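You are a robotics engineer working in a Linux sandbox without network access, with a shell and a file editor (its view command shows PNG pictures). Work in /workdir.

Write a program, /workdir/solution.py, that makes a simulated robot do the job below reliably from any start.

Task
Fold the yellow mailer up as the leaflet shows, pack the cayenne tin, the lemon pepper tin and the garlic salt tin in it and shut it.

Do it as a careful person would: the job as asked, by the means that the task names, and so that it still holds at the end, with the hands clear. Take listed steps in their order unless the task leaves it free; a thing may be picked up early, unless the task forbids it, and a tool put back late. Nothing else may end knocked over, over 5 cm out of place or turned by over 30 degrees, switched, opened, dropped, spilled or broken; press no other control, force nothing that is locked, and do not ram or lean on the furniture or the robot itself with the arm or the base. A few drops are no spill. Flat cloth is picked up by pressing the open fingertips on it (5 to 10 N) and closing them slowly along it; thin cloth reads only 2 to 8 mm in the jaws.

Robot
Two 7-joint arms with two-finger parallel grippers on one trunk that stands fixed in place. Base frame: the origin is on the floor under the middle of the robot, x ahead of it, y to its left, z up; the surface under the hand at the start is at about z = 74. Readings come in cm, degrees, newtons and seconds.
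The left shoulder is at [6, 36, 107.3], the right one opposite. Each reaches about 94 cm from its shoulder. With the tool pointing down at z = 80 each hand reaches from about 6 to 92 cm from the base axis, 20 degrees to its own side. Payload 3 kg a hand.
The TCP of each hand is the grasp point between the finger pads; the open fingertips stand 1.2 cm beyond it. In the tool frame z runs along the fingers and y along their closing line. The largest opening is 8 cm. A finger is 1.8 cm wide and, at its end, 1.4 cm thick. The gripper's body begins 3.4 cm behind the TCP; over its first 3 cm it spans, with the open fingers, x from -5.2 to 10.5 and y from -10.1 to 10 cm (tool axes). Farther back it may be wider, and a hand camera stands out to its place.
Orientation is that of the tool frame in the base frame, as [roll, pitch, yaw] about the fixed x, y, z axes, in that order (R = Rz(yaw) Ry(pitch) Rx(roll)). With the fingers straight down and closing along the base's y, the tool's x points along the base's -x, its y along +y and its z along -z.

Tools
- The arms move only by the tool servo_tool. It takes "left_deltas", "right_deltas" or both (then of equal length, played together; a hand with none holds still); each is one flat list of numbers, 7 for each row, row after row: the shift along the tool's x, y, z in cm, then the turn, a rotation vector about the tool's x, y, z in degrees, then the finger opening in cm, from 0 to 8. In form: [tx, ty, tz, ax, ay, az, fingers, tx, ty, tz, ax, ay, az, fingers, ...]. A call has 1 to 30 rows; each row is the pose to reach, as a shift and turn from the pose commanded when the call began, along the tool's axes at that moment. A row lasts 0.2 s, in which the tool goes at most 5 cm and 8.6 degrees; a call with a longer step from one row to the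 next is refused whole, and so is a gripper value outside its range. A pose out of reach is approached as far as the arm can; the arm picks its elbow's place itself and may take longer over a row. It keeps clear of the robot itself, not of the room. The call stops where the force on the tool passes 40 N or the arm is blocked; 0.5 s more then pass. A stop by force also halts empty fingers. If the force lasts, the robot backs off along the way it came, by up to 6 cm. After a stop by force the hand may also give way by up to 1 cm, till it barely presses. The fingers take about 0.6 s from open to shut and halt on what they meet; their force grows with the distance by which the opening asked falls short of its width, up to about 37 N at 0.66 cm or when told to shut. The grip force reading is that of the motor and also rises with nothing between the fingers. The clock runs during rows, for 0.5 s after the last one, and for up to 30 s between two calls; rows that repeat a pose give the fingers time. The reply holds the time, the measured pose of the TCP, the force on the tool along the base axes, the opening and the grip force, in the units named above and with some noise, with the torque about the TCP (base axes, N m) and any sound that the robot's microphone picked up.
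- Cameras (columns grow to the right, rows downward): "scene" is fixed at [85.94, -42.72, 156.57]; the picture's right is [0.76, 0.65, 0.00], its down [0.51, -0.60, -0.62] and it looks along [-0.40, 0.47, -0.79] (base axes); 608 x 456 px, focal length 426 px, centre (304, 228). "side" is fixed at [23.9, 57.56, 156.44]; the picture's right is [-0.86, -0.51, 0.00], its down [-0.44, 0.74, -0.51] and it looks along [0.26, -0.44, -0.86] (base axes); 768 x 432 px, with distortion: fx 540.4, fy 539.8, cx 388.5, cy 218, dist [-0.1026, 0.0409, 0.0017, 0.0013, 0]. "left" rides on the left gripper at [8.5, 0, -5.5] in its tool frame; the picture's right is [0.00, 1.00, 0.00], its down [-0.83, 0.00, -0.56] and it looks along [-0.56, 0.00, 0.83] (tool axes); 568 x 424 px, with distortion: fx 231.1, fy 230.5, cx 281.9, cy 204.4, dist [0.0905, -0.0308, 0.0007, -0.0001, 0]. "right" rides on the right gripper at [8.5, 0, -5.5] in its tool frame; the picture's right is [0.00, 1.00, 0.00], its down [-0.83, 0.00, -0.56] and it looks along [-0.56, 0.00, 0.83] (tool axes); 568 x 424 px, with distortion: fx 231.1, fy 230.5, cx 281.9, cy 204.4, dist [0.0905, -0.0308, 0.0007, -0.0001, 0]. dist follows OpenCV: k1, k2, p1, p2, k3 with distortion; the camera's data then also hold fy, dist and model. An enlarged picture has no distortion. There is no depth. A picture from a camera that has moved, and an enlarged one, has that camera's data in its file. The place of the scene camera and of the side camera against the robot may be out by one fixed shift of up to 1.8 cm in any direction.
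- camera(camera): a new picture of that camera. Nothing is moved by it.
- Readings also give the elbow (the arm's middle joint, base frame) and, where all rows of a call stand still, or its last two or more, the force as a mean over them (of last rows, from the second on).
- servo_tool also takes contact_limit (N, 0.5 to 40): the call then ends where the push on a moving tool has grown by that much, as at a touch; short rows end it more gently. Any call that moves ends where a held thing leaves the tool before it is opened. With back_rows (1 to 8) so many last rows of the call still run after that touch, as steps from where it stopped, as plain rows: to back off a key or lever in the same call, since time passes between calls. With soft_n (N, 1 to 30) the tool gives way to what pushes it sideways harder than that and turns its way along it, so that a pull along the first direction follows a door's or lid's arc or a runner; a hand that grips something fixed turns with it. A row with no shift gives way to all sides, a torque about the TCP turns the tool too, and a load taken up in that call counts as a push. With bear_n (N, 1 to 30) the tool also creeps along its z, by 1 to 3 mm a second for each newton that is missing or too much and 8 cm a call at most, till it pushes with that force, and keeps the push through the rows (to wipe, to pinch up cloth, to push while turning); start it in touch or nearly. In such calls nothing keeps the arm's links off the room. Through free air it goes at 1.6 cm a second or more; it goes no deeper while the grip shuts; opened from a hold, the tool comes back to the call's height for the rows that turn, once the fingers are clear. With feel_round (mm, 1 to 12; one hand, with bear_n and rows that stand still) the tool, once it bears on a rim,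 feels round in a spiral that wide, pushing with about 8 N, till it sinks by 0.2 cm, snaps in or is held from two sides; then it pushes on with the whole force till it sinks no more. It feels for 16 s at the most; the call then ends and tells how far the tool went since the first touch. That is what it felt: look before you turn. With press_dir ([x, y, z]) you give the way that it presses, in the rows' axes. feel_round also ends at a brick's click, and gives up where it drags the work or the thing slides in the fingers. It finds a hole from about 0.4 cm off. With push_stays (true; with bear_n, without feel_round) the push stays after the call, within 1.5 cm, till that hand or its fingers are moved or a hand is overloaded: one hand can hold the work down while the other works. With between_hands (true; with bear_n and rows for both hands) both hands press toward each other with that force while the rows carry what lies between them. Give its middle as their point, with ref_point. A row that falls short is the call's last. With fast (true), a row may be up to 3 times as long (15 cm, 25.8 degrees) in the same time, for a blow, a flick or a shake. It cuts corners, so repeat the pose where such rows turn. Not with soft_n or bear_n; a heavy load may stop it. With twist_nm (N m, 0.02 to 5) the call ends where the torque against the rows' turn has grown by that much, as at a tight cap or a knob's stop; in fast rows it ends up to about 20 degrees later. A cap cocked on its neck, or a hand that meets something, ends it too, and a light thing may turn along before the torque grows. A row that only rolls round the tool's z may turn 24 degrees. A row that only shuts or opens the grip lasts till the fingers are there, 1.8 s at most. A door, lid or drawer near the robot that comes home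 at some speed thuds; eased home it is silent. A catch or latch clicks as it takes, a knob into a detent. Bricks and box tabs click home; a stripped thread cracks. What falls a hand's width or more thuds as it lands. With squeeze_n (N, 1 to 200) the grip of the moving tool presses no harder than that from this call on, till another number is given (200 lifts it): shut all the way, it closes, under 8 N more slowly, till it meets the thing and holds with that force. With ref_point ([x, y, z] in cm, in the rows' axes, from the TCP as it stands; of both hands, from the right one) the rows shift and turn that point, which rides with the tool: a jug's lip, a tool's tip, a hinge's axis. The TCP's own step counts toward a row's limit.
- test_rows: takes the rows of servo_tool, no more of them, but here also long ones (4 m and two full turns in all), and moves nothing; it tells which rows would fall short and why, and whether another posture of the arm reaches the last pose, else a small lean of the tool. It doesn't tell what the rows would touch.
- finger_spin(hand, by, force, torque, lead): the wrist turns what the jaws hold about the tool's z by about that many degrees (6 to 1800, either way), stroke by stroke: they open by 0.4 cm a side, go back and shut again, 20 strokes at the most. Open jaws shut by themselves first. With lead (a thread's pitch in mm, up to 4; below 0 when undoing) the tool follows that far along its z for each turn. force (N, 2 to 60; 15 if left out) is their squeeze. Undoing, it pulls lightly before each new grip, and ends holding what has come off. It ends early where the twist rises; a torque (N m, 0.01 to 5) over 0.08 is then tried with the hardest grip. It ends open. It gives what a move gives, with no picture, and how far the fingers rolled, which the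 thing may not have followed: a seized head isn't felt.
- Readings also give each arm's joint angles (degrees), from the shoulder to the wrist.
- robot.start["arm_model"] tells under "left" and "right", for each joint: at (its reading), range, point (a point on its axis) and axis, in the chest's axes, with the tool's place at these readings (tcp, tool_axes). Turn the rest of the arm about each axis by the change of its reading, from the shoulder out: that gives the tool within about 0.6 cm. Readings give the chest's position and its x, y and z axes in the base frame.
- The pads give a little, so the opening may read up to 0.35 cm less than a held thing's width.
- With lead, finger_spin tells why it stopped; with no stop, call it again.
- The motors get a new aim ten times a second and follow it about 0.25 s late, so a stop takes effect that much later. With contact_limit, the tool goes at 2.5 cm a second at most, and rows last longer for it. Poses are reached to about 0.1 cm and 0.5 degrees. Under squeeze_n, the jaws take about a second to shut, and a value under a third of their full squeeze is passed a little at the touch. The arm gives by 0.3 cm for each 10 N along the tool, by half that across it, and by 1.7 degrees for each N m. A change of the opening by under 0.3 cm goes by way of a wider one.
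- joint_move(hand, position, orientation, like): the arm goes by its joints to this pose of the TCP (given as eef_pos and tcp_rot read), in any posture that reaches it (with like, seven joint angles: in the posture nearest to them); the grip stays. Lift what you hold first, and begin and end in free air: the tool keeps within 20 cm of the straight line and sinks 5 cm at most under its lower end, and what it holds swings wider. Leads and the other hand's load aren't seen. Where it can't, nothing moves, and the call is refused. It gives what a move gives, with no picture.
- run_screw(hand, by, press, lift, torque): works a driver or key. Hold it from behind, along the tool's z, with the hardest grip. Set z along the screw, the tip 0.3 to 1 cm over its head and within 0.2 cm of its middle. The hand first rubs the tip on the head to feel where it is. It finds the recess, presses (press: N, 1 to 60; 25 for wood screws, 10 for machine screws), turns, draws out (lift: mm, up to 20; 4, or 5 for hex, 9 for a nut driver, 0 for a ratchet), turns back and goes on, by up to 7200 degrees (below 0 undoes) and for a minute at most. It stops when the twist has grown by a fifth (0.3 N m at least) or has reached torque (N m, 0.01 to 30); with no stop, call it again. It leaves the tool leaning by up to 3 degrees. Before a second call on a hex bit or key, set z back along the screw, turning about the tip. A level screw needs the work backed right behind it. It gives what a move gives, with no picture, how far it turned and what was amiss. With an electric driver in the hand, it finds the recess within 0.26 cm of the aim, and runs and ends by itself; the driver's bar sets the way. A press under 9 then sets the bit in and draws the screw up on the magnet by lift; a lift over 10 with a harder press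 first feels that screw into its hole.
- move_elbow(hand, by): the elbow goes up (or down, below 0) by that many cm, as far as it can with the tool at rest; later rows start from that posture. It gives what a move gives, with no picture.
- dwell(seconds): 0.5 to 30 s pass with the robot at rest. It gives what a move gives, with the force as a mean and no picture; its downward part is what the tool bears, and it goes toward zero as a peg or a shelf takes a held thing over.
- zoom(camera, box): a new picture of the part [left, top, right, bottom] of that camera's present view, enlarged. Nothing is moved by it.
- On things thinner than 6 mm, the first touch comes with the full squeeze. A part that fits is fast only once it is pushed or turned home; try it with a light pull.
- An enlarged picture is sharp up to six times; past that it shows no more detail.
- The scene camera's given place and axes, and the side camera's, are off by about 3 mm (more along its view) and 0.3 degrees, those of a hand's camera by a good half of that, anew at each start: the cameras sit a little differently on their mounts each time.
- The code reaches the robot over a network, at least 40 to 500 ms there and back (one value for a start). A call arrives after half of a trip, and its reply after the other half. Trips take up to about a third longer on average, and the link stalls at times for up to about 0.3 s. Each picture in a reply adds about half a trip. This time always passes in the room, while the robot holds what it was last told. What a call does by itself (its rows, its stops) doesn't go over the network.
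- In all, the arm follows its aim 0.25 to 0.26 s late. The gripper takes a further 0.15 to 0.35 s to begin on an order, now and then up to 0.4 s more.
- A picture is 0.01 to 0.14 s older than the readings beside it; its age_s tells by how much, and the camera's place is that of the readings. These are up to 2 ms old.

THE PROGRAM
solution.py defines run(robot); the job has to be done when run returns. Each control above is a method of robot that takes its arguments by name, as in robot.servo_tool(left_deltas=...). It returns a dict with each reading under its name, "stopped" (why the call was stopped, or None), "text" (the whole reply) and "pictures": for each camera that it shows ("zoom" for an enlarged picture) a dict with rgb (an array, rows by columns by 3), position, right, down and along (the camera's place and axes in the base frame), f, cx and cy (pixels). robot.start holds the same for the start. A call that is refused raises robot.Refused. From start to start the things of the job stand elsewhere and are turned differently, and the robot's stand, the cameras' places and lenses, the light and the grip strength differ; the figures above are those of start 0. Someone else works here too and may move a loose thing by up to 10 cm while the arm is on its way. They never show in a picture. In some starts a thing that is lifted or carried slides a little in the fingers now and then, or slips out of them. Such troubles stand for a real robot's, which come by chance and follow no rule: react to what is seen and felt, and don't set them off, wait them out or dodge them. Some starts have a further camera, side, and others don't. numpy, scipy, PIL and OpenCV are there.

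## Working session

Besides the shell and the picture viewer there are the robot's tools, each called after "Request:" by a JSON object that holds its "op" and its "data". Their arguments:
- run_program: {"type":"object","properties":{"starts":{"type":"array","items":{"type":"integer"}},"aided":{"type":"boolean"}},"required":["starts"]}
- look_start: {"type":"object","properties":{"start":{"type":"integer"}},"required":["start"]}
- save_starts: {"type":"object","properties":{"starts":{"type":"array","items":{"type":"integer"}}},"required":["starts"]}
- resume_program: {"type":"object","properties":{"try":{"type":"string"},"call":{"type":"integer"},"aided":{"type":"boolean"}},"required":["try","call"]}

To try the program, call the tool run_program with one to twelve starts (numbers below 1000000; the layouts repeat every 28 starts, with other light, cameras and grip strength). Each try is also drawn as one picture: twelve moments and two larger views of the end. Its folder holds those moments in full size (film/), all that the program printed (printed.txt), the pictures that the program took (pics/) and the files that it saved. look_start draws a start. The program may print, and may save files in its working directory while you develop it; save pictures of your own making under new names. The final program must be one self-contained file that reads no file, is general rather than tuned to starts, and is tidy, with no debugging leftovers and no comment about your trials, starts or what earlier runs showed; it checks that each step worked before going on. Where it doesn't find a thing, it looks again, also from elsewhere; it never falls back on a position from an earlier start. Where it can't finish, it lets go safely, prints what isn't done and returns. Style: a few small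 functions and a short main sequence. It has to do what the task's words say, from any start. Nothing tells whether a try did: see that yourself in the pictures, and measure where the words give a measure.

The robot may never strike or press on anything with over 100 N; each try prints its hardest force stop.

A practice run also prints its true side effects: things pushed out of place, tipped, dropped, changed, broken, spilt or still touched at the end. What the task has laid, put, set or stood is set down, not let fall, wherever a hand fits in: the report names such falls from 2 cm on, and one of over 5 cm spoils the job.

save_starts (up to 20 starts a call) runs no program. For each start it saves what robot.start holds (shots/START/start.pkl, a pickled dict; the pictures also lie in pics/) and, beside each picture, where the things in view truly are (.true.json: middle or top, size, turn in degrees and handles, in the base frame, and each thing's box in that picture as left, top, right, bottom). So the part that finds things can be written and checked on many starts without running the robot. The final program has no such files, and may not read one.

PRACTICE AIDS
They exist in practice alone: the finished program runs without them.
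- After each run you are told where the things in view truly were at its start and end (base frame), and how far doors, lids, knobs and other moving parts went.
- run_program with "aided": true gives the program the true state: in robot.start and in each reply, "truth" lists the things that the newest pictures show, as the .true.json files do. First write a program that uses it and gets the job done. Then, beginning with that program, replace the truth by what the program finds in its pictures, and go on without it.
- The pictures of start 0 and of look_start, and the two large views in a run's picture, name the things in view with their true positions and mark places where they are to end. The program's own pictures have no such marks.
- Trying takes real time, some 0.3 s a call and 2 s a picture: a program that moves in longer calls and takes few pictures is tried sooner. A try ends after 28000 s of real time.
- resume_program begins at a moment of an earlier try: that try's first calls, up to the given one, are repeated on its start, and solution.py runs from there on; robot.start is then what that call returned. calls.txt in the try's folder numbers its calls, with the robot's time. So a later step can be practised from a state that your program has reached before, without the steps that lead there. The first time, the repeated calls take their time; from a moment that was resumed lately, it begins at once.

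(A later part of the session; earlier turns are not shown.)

```bash
cd /workdir; wc -l src/*.py dev.py mk.sh; cat mk.sh; cat src/1_base.py src/2_arm.py
```

```text
   95 src/1_base.py
  198 src/2_arm.py
  166 src/3_see.py
  130 src/4_flat.py
  357 src/5_fold.py
  173 src/6_pack.py
   30 src/7_main.py
  107 dev.py
    5 mk.sh
 1261 total
#!/bin/bash
# mk.sh [dev] : src/*.py (+ dev tail + stdin) -> solution.py
cd /workdir; cat src/[0-9]*.py > solution.py
[ "$1" = dev ] && cat dev.py - >> solution.py
python3 -m py_compile solution.py
"""Fold the yellow mailer, pack the three tins in it and shut it.

Lengths are in cm and angles in degrees. Most places are given in the mailer's own frame: the
origin is on the table under the middle of its floor, u runs to its right, v towards its lid.
"""
import re

import cv2
import numpy as np
from scipy.optimize import least_squares
from scipy.spatial.transform import Rotation

X, Y, Z = np.eye(3)
LEFT, RIGHT = -1, 1
NAME = {LEFT: 'left', RIGHT: 'right'}
SHOULDER = {LEFT: np.array([6, 36, 107.3]), RIGHT: np.array([6, -36, 107.3])}
TABLE = 74.0
TIP = 1.2
ROOM = (0, 0, 0)
DOWN = np.diag([1.0, -1.0, -1.0])
BACK_CREASE = np.array([0, 5.15, 0.14])


class Failed(Exception):
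    """A step did not work."""


# ---------------------------------------------------------------- geometry

def vec(*parts):
    return np.array(parts, float)


def cos(angle):
    return np.cos(np.radians(angle))


def sin(angle):
    return np.sin(np.radians(angle))


def wrap(angle):
    return (angle + 180) % 360 - 180


def heading(direction):
    return np.degrees(np.arctan2(direction[1], direction[0]))


def ray(outward, elevation):
    """The level direction `outward`, raised by `elevation`."""
    return cos(elevation) * outward + sin(elevation) * Z


def turned(axis, angle):
    return Rotation.from_rotvec(np.radians(angle) * axis).as_matrix()


def tilted(axes, toward, angle):
    return turned(vec(-sin(toward), cos(toward), 0), angle) @ axes


def hand(camera, lean=0):
    """Tool axes with the fingers down and the camera at that heading, leaning to the camera."""
    return tilted(turned(Z, camera) @ DOWN, camera, lean)


def twist_and_swing(axes):
    """Split tool axes into the camera's heading and the lean as a rotation vector."""
    axis = np.cross(-Z, axes[:, 2])
    size = np.linalg.norm(axis)
    swing = axis * np.arctan2(size, -axes[2, 2]) / max(size, 1e-9)
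    return heading(Rotation.from_rotvec(-swing).apply(axes[:, 0])), swing


def placed(pose, points):
    """Points of a thing that stands on the table at pose (x, y, yaw), in the base frame."""
    return np.asarray(points, float) @ turned(Z, pose[2]).T + [pose[0], pose[1], TABLE]


def seen_from(pose, points):
    return (np.asarray(points, float) - [pose[0], pose[1], TABLE]) @ turned(Z, pose[2])


def apart(pose, other):
    """About how far the mailer's walls move from one pose to the other."""
    return np.hypot(*(pose - other)[:2]) + abs(wrap(pose[2] - other[2])) / 5


def corner(axes, normal):
    """From the shut fingertips' corner that meets a face with this normal to their middle."""
    return sum(np.clip(4 * axes[:, i] @ normal, -1, 1) * half * axes[:, i]
               for i, half in ((0, 0.9), (1, 1.4)))


# ---------------------------------------------------------------- arms

def to(tip=None, axes=None, opening=None):
    """A waypoint for the middle of the fingertips; what is left out stays as it is."""
    return tip, axes, opening


class Arm:
    """One arm. `aim` is its commanded (fingertips, tool axes, opening) in the base frame."""

    def __init__(self, rig, side):
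        self.rig, self.side, self.name = rig, side, NAME[side]
        self.fix = np.zeros(6)
        self.push = None
        self.aim = (*self.measured(), float(np.clip(self.width, 0, 8)))
        self.doubt = 3.0

    def read(self, what):
        return np.array(self.rig.reply[f'{self.name}_{what}'], float)

    def measured(self):
        axes = Rotation.from_euler('xyz', self.read('tcp_rot'), degrees=True).as_matrix()
        return self.read('eef_pos') + TIP * axes[:, 2], axes

    @property
    def width(self):
        return float(self.read('grip_width'))

    @property
    def tip(self):
        return seen_from(self.rig.pose, self.measured()[0])

    @property
    def force(self):
        return self.read('force') @ turned(Z, self.rig.pose[2])

    @property
    def aimed(self):
        """The commanded fingertips and axes in the mailer's frame."""
        return seen_from(self.rig.pose, self.aim[0]), turned(Z, -self.rig.pose[2]) @ self.aim[1]

    def resync(self, loaded=False):
        """Take the aim from the readings; under a load the arm has given way from it."""
        tip, axes = self.measured()
        give = axes @ (self.read('force') @ axes * [0.015, 0.015, 0.03])
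        self.aim, self.doubt = (tip - loaded * give, axes, self.aim[2]), 3.0

    def settle(self):
        """In free air, blend the readings into the aim."""
        tip, axes = self.measured()
        if np.linalg.norm(self.read('force')) < 1.5 and tip[2] > TABLE + 0.8:
            share = self.doubt = self.doubt / (self.doubt + 1)
            error = Rotation.from_matrix(axes @ self.aim[1].T).as_rotvec()
            self.aim = (self.aim[0] + share * (tip - self.aim[0]),
                        Rotation.from_rotvec(share * error).as_matrix() @ self.aim[1], self.aim[2])

    def in_room(self, path, frame):
        goals = [self.aim]
        for tip, axes, opening in path:
            goals.append((goals[-1][0] if tip is None else placed(frame, tip),
                          goals[-1][1] if axes is None else turned(Z, frame[2]) @ axes,
                          goals[-1][2] if opening is None else opening))
        return goals[1:]

    def twist_by(self, start, end, tip):
        """The turn from one camera heading to another that keeps the wrist off its stops."""
        change = wrap(end - start)
        if abs(change) < 50:
            return change
        now, axes = self.measured()
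        ahead = (wrap(start - twist_and_swing(axes)[0])
                 - heading(tip - SHOULDER[self.side]) + heading(now - SHOULDER[self.side]))
        wrist = self.read('joint angles')[6]
        return min((change, change - 360, change + 360),
                   key=lambda turn: abs(wrist - self.side * (ahead + turn) + 45))

    def leg(self, start, goal, step, turn):
        """How many rows it takes from `start` to `goal`, and the aim at each share of the way."""
        (twist, swing), (end_twist, end_swing) = twist_and_swing(start[1]), twist_and_swing(goal[1])
        shift, change, lean = goal[0] - start[0], self.twist_by(twist, end_twist, goal[0]), end_swing - swing
        rows = max(np.linalg.norm(shift) / step, (np.degrees(np.linalg.norm(lean)) + abs(change)) / turn)
        return rows, lambda share: (
            start[0] + share * shift,
            Rotation.from_rotvec(swing + share * lean).as_matrix() @ hand(twist + share * change), goal[2])

    def deltas(self, rows):
        tip, axes, _ = self.aim
        return [float(number) for row_tip, row_axes, opening in rows for number in (
            *(row_tip - TIP * row_axes[:, 2] - tip + TIP * axes[:, 2]) @ axes,
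            *Rotation.from_matrix(axes.T @ row_axes).as_rotvec(degrees=True), opening)]

    def go(self, *path, **options):
        return self.rig.move({self: path}, **options)

    def shift(self, by, **options):
        return self.go(to(self.aimed[0] + by), **options)

    def back_out(self, distance, **options):
        self.shift(-distance * self.aimed[1][:, 2], step=2, **options)

    def grip(self, opening, **options):
        self.go(to(opening=opening), hold=4, **options)
        return self.width

    def press(self, newtons):
        """Press straight down, and keep on pressing while the other hand works."""
        self.go(to(), hold=7, bear_n=newtons, push_stays=True, press_dir=(-self.aim[1][2]).tolist())
        self.push = newtons

    def mind_elbow(self):
        """Draw the elbow up and in if it has swung out to the side, where a wall may be."""
        if self.side * self.read('elbow')[1] < -29 and self.side * self.read('joint angles')[2] > 24:
            self.rig.reply = self.rig.robot.move_elbow(hand=self.name, by=10)

    def view(self, colour='yellow'):
        """A new picture from this hand, with its own fingers blanked out."""
        tip, axes = self.measured()
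        finger = np.array([(x, self.width / 2 + y, z) for x in (-1.2, 1.1)
                           for y, z in ((-0.1, 0.1), (1.6, 0.1), (0, -5.5), (3.5, -5.5))])
        picture = self.rig.robot.camera(camera=self.name)['pictures'][self.name]
        return View(picture, self.fix, colour, [tip + finger * [1, side, 1] @ axes.T for side in NAME])


class Rig:
    """Both arms, the last readings, and the mailer's pose (x, y, yaw) as last seen."""

    def __init__(self, robot):
        self.robot, self.reply, self.pose = robot, robot.start, vec(*ROOM)
        self.clicks = 0
        self.arms = {side: Arm(self, side) for side in NAME}
        self.left, self.right = self.arms.values()

    def dwell(self, seconds):
        self.reply = self.robot.dwell(seconds=seconds)

    def move(self, paths, step=4.0, turn=8.0, hold=0, frame=None, carrying=False, **options):
        """Play the arms' paths together, at most `step` cm and `turn` degrees to a row.

        Returns False if a touch (with contact_limit) or a lost load (when carrying) ended it.
        """
        frame = self.pose if frame is None else frame
        goals = {arm: arm.in_room(list(path) + [to()] * hold, frame) for arm, path in paths.items()}
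        for arm in paths:
            arm.push = None
            if arm.side == RIGHT and 'bear_n' not in options:
                arm.mind_elbow()
        for _ in range(5):
            rows = rows_through(goals, step, turn)
            stop, played = self.play(rows, options)
            if not stop:
                return True
            lost, overloaded = 'held thing left' in stop, 'passed its limit' in stop
            if (lost and carrying) or 'as much as was asked' in stop:
                return False
            pressing = [arm for arm in self.arms.values() if arm.push]
            if not lost and not (overloaded and any(f'({arm.name} hand)' in self.reply['text']
                                                    for arm in pressing)):
                break
            for arm in pressing if overloaded else ():
                arm.press(arm.push)
            goals = {arm: rows[arm][played:] for arm in rows}
        raise Failed(f'a move was stopped: {stop}')

    def play(self, rows, options):
        """Send the rows. Returns why they were stopped, if they were, and how many were played."""
        count = len(next(iter(rows.values())))
        for first in range(0, count, 30):
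            batch = {arm: rows[arm][first:first + 30] for arm in rows}
            self.reply = self.robot.servo_tool(
                **{f'{arm.name}_deltas': arm.deltas(batch[arm]) for arm in batch}, **options)
            text = self.reply['text']
            self.clicks += 'click' in text
            for arm in batch:
                arm.aim = batch[arm][-1]
            if self.reply['stopped'] or 'short by' in text:
                for arm in self.arms.values():
                    arm.resync()
                row = re.search(r'stopped in row (\d+)', text)
                return self.reply['stopped'] or 'out of reach', first + max(int(row[1]) - 2 if row else 0, 0)
            for arm in batch:
                if 'bear_n' in options:
                    arm.resync(loaded='push_stays' not in options)
                else:
                    arm.settle()
        return None, count


def rows_through(goals, step, turn):
    """Rows for each arm that lead through its goals, with the arms in step."""
    rows = {arm: [arm.aim] for arm in goals}
    for together in zip(*goals.values()):
        legs = {arm: arm.leg(rows[arm][-1], goal, step, turn) for arm, goal in zip(goals, together)}
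        count = max(1, *(int(np.ceil(needed - 1e-6)) for needed, _ in legs.values()))
        for arm, (_, aim_at) in legs.items():
            rows[arm] += [aim_at((i + 1) / count) for i in range(count)]
    return {arm: rows[arm][1:] for arm in rows}
```

```bash
cd /workdir; cat src/3_see.py src/4_flat.py
```

```text
# ---------------------------------------------------------------- pictures

COLOURS = {
    'yellow': lambda r, g, b: 0.53 * np.minimum(g, r) - b,
    'red': lambda r, g, b: 0.6 * r - np.maximum(g, b),
    'green': lambda r, g, b: 0.84 * g - np.maximum(r, b),
    'blue': lambda r, g, b: 0.8 * b - np.maximum(r, g),
    'teal': lambda r, g, b: 0.8 * np.minimum(g, b) - r,
    'pale': lambda r, g, b: b - 0.8 * np.maximum(r, g),
    'wood': lambda r, g, b: np.minimum(0.88 * g - b, g - 0.68 * r) - 3,
}


class View:
    """One picture, looked at for one colour; `fix` corrects how the camera sits on its mount."""

    def __init__(self, picture, fix, colour, hidden=()):
        self.picture, self.fix, self.hidden = picture, fix, hidden
        channels = cv2.split(cv2.GaussianBlur(picture['rgb'].astype(np.float32), (0, 0), 0.8) + 4)
        self.contrast = COLOURS[colour](*channels)
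        self.likeness = np.clip(10 * self.contrast / np.max(channels, 0), -1, 1)
        for corners in hidden:
            cv2.fillConvexPoly(self.likeness, cv2.convexHull(self.pixels(corners).astype(np.int32)), 0)

    def for_colour(self, colour):
        return View(self.picture, self.fix, colour, self.hidden)

    def camera(self):
        axes = np.array([self.picture[name] for name in ('right', 'down', 'along')]).T
        return (self.picture['position'] + axes @ self.fix[:3],
                axes @ Rotation.from_rotvec(self.fix[3:], degrees=True).as_matrix())

    def pixels(self, points):
        place, axes = self.camera()
        x, y, depth = np.moveaxis((points - place) @ axes, -1, 0)
        x, y = (np.clip(c / np.maximum(depth, 0.1), -2, 2) for c in (x, y))
        k1, k2, p1, p2, k3 = self.picture.get('dist', np.zeros(5))
        r2 = x * x + y * y
        gain = 1 + np.polyval([k3, k2, k1, 0], np.minimum(r2, 2.5))
        x, y = (x * gain + 2 * p1 * x * y + p2 * (r2 + 2 * x * x),
                y * gain + 2 * p2 * x * y + p1 * (r2 + 2 * y * y))
        c = self.picture
        return np.stack([c['cx'] + c['f'] * x, c['cy'] + c.get('fy', c['f']) * y], -1) - 0.5

    def at(self, points):
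        """How like the colour the picture is at a table of points, from -1 to 1."""
        return sample(self.likeness, self.pixels(points))


def sample(image, pixels):
    """The image's values at a table of pixel places; zero outside it."""
    return cv2.remap(image, pixels.astype(np.float32), None, cv2.INTER_LINEAR)


def edges(*lines):
    """Samples (point, direction, way inward) along lines given as (from, to, way inward)."""
    rows = []
    for start, end, inward in lines:
        start, end, inward = vec(*start), vec(*end), vec(*inward)
        length = np.linalg.norm(end - start)
        count = int(length / 0.5)
        rows += [(start + (end - start) * (i + 0.5) / count, (end - start) / length,
                  inward / np.linalg.norm(inward)) for i in range(count)]
    return np.array(rows)


def flat_edges(*corners, height=0.14):
    """Level edges through corners that are given anticlockwise."""
    return edges(*[((*a, height), (*b, height), (a[1] - b[1], b[0] - a[0], 0))
                   for a, b in zip(corners, corners[1:])])


def on_side(side, samples):
    return samples * [side, 1, 1]


def both_sides(*samples):
    return np.concatenate([on_side(side, s) for side in NAME for s in samples])


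def search(view, model, guess, reach, turn, spacing):
    """The pose on a grid round `guess` at which the model's edges best frame the colour."""
    points, _, inward = np.moveaxis(model[::max(1, len(model) // 120)], 1, 0)
    steps = np.arange(-reach, reach + 0.01, spacing)
    shifts = np.stack(np.meshgrid(steps, steps, [0]), -1).reshape(-1, 1, 3)
    best = (-np.inf, guess)
    for yaw in guess[2] + np.arange(-turn, turn + 0.01, 4 * spacing):
        inner, outer = (view.at(placed((*guess[:2], yaw), points + way * inward) + shifts)
                        for way in (spacing + 0.2, -spacing - 0.2))
        score = (inner - outer).mean(1)
        k = score.argmax()
        if score[k] > best[0]:
            best = (score[k], vec(*guess[:2] + shifts[k, 0, :2], yaw))
    return best[1]


def match(view, model, pose, reach):
    """Find the colour's rim near each model sample: (points, pixels, pixel normals per cm)."""
    points, along, inward = np.moveaxis(model, 1, 0)
    at, ahead, inner = (view.pixels(placed(pose, points + 0.1 * way)) for way in (0, along, inward))
    normal = (ahead - at) @ [[0, 1], [-1, 0]]
    normal /= np.linalg.norm(normal, axis=1, keepdims=True) + 1e-9
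    normal *= np.sign(((at - inner) * normal).sum(1, keepdims=True))
    scale = view.picture['f'] / np.linalg.norm(placed(pose, points) - view.camera()[0], axis=1)
    steps = np.arange(-24, 24.01, 0.25)
    lines = at[:, None] + steps[:, None] * normal[:, None]
    likeness, contrast = sample(view.likeness, lines), sample(view.contrast, lines)
    fall = np.roll(contrast, 4, 1) - np.roll(contrast, -4, 1)
    rim = (np.roll(likeness, 12, 1) > 0.3) & (np.roll(likeness, -12, 1) < -0.3)
    fall *= rim & (np.abs(steps) < np.minimum(reach * scale + 1, 20)[:, None])
    found = fall.max(1) > 8
    pixels = at + steps[fall.argmax(1), None] * normal
    return points[found], pixels[found], (normal / scale[:, None])[found]


def misses(view, pose, points, pixels, normals):
    return ((view.pixels(placed(pose, points)) - pixels) * normals).sum(1)


def refine(view, model, pose):
    """The best pose near this one, and how many samples hold it in its weakest direction."""
    for reach in (0.8, 0.5, 0.3):
        matches = match(view, model, pose, reach)
        if len(matches[0]) < 12:
            return pose, 0
        fit = least_squares(lambda p: misses(view, p, *matches), pose, loss='cauchy', f_scale=reach / 4)
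        pose = fit.x
    good = [part[np.abs(fit.fun) < 0.15] for part in matches]
    slopes = np.array([misses(view, pose + nudge, *good) - misses(view, pose, *good)
                       for nudge in np.diag([0.1, 0.1, 0.6])]) * 10
    return pose, np.linalg.eigvalsh(slopes @ slopes.T)[0]


def locate(view, model, guess, reach=12, turn=32, least=6):
    """The model's pose in this view, or None if it is not seen well enough."""
    pose, firmness = refine(view, model, guess)
    if firmness < 3 * least:
        rough = search(view, model, guess, reach, turn, 1 if reach < 15 else 2)
        other = refine(view, model, search(view, model, rough, 2, 6, 0.5))
        pose, firmness = max((pose, firmness), other, key=lambda fit: fit[1])
    return vec(*pose[:2], wrap(pose[2])) if firmness >= least else None


SIDE_WALL = np.concatenate([flat_edges((14.5, -5.25), (15.7, -5.25)), flat_edges((15.7, 5.25), (14.5, 5.25)),
                            flat_edges((16.5, -4.85), (22.15, -4.6), (22.15, -1.1)),
                            flat_edges((22.15, 1.1), (22.15, 4.6), (16.5, 4.85))])
FRONT_WALL = np.concatenate([flat_edges((1.3, -11.05), (9.5, -11.05)),
                             flat_edges((9.6, -10.8), (11.8, -10.7), (14.25, -9.25), (14.25, -5.6))])
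LID = np.concatenate([flat_edges((14.25, 5.6), (14.25, 9.25), (11.8, 10.7)),
                      flat_edges((10.5, 12), (12.3, 13.5), (13.7, 15.3), (13.7, 18.6), (8.72, 20.4)),
                      flat_edges((8.3, 21.1), (8.3, 24.3)), flat_edges((6.3, 26.3), (0, 26.3))])
BLANK = both_sides(SIDE_WALL, FRONT_WALL, LID)
FRONT_FOOT = edges(((0, -5.27, 0.05), (9.5, -5.27, 0.05), (0, 1, 1)))
HEM = edges(((9.94, -5.2, 0.05), (9.94, 5.2, 0.05), (-1, 0, 1)), ((9.94, -5.2, 6.2), (9.94, 5.2, 6.2), (-1, 0, -1)),
            ((9.96, -5.25, 0.3), (9.96, -5.25, 6), (-1, 1, 0)), ((9.96, 5.25, 0.3), (9.96, 5.25, 6), (-1, -1, 0)))
BACK_UP = both_sides(SIDE_WALL, FRONT_WALL)
BOTH_UP = both_sides(SIDE_WALL, FRONT_FOOT)
ONE_HEM = np.concatenate([both_sides(FRONT_FOOT), on_side(LEFT, HEM), on_side(RIGHT, SIDE_WALL)])
BOX = both_sides(FRONT_FOOT, HEM)
LEAFLET = flat_edges((0, 20.5), (0, -20.5))
FRONT_NOTCH = np.array([(14.25, -5.2), (1, 0), (0, -1)])
BACK_NOTCHES = np.array([[(14.25, 5.2), (1, 0), (0, 1)], [(8.3, 20.55), (1, 0), (0.34, 0.94)]])
NOTCH_PAIRS = [(FRONT_NOTCH * [side, 1], notch * [-side, 1])[::order]
               for notch in BACK_NOTCHES for side in NAME for order in (1, -1)]


# ---------------------------------------------------------------- the flat blank

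def look(arm, model):
    """Find the mailer with this hand's camera, from higher up if need be."""
    rig = arm.rig
    for rise in (0, 6, 8):
        if rise:
            arm.shift(rise * Z)
        pose = locate(arm.view(), model, rig.pose)
        if pose is not None:
            moved, rig.pose = apart(pose, rig.pose), pose
            return moved
    raise Failed('the mailer is not to be seen')


def overlook(rig):
    """Hold both hands high, and find the flat blank anywhere in front of them."""
    for x, y in ((42, 22), (40, 10), (48, 32)):
        rig.move({rig.left: [to((x, y, 37), hand(180), 8)], rig.right: [to((44, -24, 30), hand(180), 8)]},
                 frame=ROOM)
        view = rig.left.view()
        pose = locate(view, BLANK, vec(52, 18, 0), reach=24, turn=180, least=15)
        if pose is not None:
            rig.pose = pose
            return view
    raise Failed('the flat mailer is not to be seen')


class Site:
    """What is round the mailer, and from that the places to work at."""

    def __init__(self, rig):
        view = overlook(rig)
        x, y = np.meshgrid(np.arange(15.0, 95), np.arange(-45.0, 60))
        table = placed(ROOM, np.stack([x, y, 0 * x], -1))
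        off_table = view.for_colour('wood').at(table)[y[:, 0] > 0].mean(0) < -0.3
        self.edge = x[0][off_table & (x[0] < rig.pose[0] - 5)].max(initial=25)
        foot = search(view.for_colour('pale'), LEAFLET, vec(rig.pose[0] + 24, 22, 0), 18, 24, 1)
        leaflet = placed(foot, LEAFLET[:, 0])
        teal = np.max([v.at(table + 0.8 * Z) for v in (view.for_colour('teal'), rig.right.view('teal'))], 0)
        board = table[(cv2.blur(teal, (2, 2)) > 0.7) & (x > self.edge) & (y < rig.pose[1])]
        self.things = np.concatenate([leaflet, board])
        self.far = leaflet[(leaflet[:, 1] > 8) & (leaflet[:, 1] < 40), 0].min(initial=foot[0])
        self.side = max(22, board[:, 1].max(initial=-9) + 23)
        self.lid_left = vec(min(max(self.edge + 12, 50), self.far - 26), self.side, -18)

    def lid_away(self, y):
        return vec(max(min(50, self.far - 19), self.edge + 9), self.side + y, -90)


def notch_tip(pose, notch, play):
    """Where the shut fingertips sit in a notch of the blank's outline, `play` off its two edges."""
    point, normals = notch[0], notch[1:]
    axes = turned(Z, -pose[2]) @ hand(180)
    offsets = [np.abs(normal @ axes[:2, :2]) @ [0.9, 1.4] + play for normal in normals]
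    return placed(pose, (*point + np.linalg.solve(normals, offsets), 0)) - TABLE * Z


def notches_free(site, pose, notches):
    tips = {side: notch_tip(pose, notch, 0.5) for side, notch in zip(NAME, notches)}
    return tips[LEFT][1] > tips[RIGHT][1] + 16 and all(
        31 < np.hypot(*(tip - SHOULDER[side])[:2]) < 78.5 and tip[0] > site.edge - 4
        and np.hypot(*(site.things - tip).T[:2]).min() > 3.5 for side, tip in tips.items())


def way_to(pose, goal):
    """Poses that first slide the blank to where it can turn freely, then turn it there."""
    pivot = 4 * Y
    start, end = placed(pose, pivot), placed(goal, pivot)
    change = wrap(goal[2] - pose[2])
    slide = [(place, pose[2]) for place in np.linspace(start, end, 2 + int(np.linalg.norm(end - start) / 2))]
    spin = [(end, pose[2] + part) for part in np.linspace(0, change, 2 + int(abs(change) / 6))[1:]]
    return [vec(*(place - turned(Z, yaw) @ pivot)[:2], yaw) for place, yaw in slide + spin]


def slide_blank(rig, site):
    """Set a fingertip of each hand in opposite notches, and lead the blank as far as they can."""
    way = way_to(rig.pose, site.lid_left)
    free = lambda pair: next((i for i, p in enumerate(way) if not notches_free(site, p, pair)), len(way))
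    pair = max(NOTCH_PAIRS, key=free)
    way = way[:free(pair)]
    if len(way) < 2:
        raise Failed('there is no room to take hold of the flat mailer')

    def go(stations, **options):
        return rig.move({arm: [to(notch_tip(pose, notch, play) + height * Z, hand(180), 0)
                               for pose, play, height in stations]
                         for arm, notch in zip(rig.arms.values(), pair)}, frame=ROOM, **options)

    go([(way[0], 0.9, 16), (way[0], 0.9, 1.5)])
    if go([(way[0], 0.9, 0.12)], step=0.4, hold=1, contact_limit=6):
        go([(pose, 0.1, 0.12) for pose in way] + [(way[-1], 0.5, 0.12)], step=1, contact_limit=12)
    rig.move({arm: [to(arm.tip + 10 * Z)] for arm in rig.arms.values()})


def bring_lid_left(rig, site):
    for _ in range(7):
        off = rig.pose - site.lid_left
        if np.hypot(*off[:2]) < 1.8 and abs(off[2]) < 7:
            return
        slide_blank(rig, site)
        overlook(rig)
    raise Failed('the flat mailer would not go to its place')


def calibrate(rig):
    """Look at the flat blank from three sides with both hands, and work out how the cameras sit."""
    sightings = []
    for left, right in ((to((-6, 14, 22), hand(190)), to((-4, -13, 19), hand(190))),
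                        (to((2, 17, 19), hand(30)), to((2, -12, 22), hand(-10))),
                        (to((0, 24, 17), hand(90)), to((-1, -7, 15), hand(-93, 10)))):
        rig.move({rig.left: [left], rig.right: [right]})
        for k, arm in enumerate(rig.arms.values()):
            view = arm.view()
            pose = locate(view, BLANK, rig.pose)
            if pose is None or apart(pose, rig.pose) > 1.5:
                return False
            sightings.append((k, view, match(view, BLANK, pose, 0.4)))

    def errors(unknowns):
        for k, view, _ in sightings:
            view.fix = unknowns[3:].reshape(2, 6)[k]
        return np.concatenate([misses(view, unknowns[:3], *matches) for _, view, matches in sightings]
                              + [0.5 * unknowns[3:]])

    best = least_squares(errors, np.r_[rig.pose, np.zeros(12)], loss='soft_l1', f_scale=0.1).x
    rig.pose, rig.left.fix, rig.right.fix = np.split(best, [3, 9])
    return True
```

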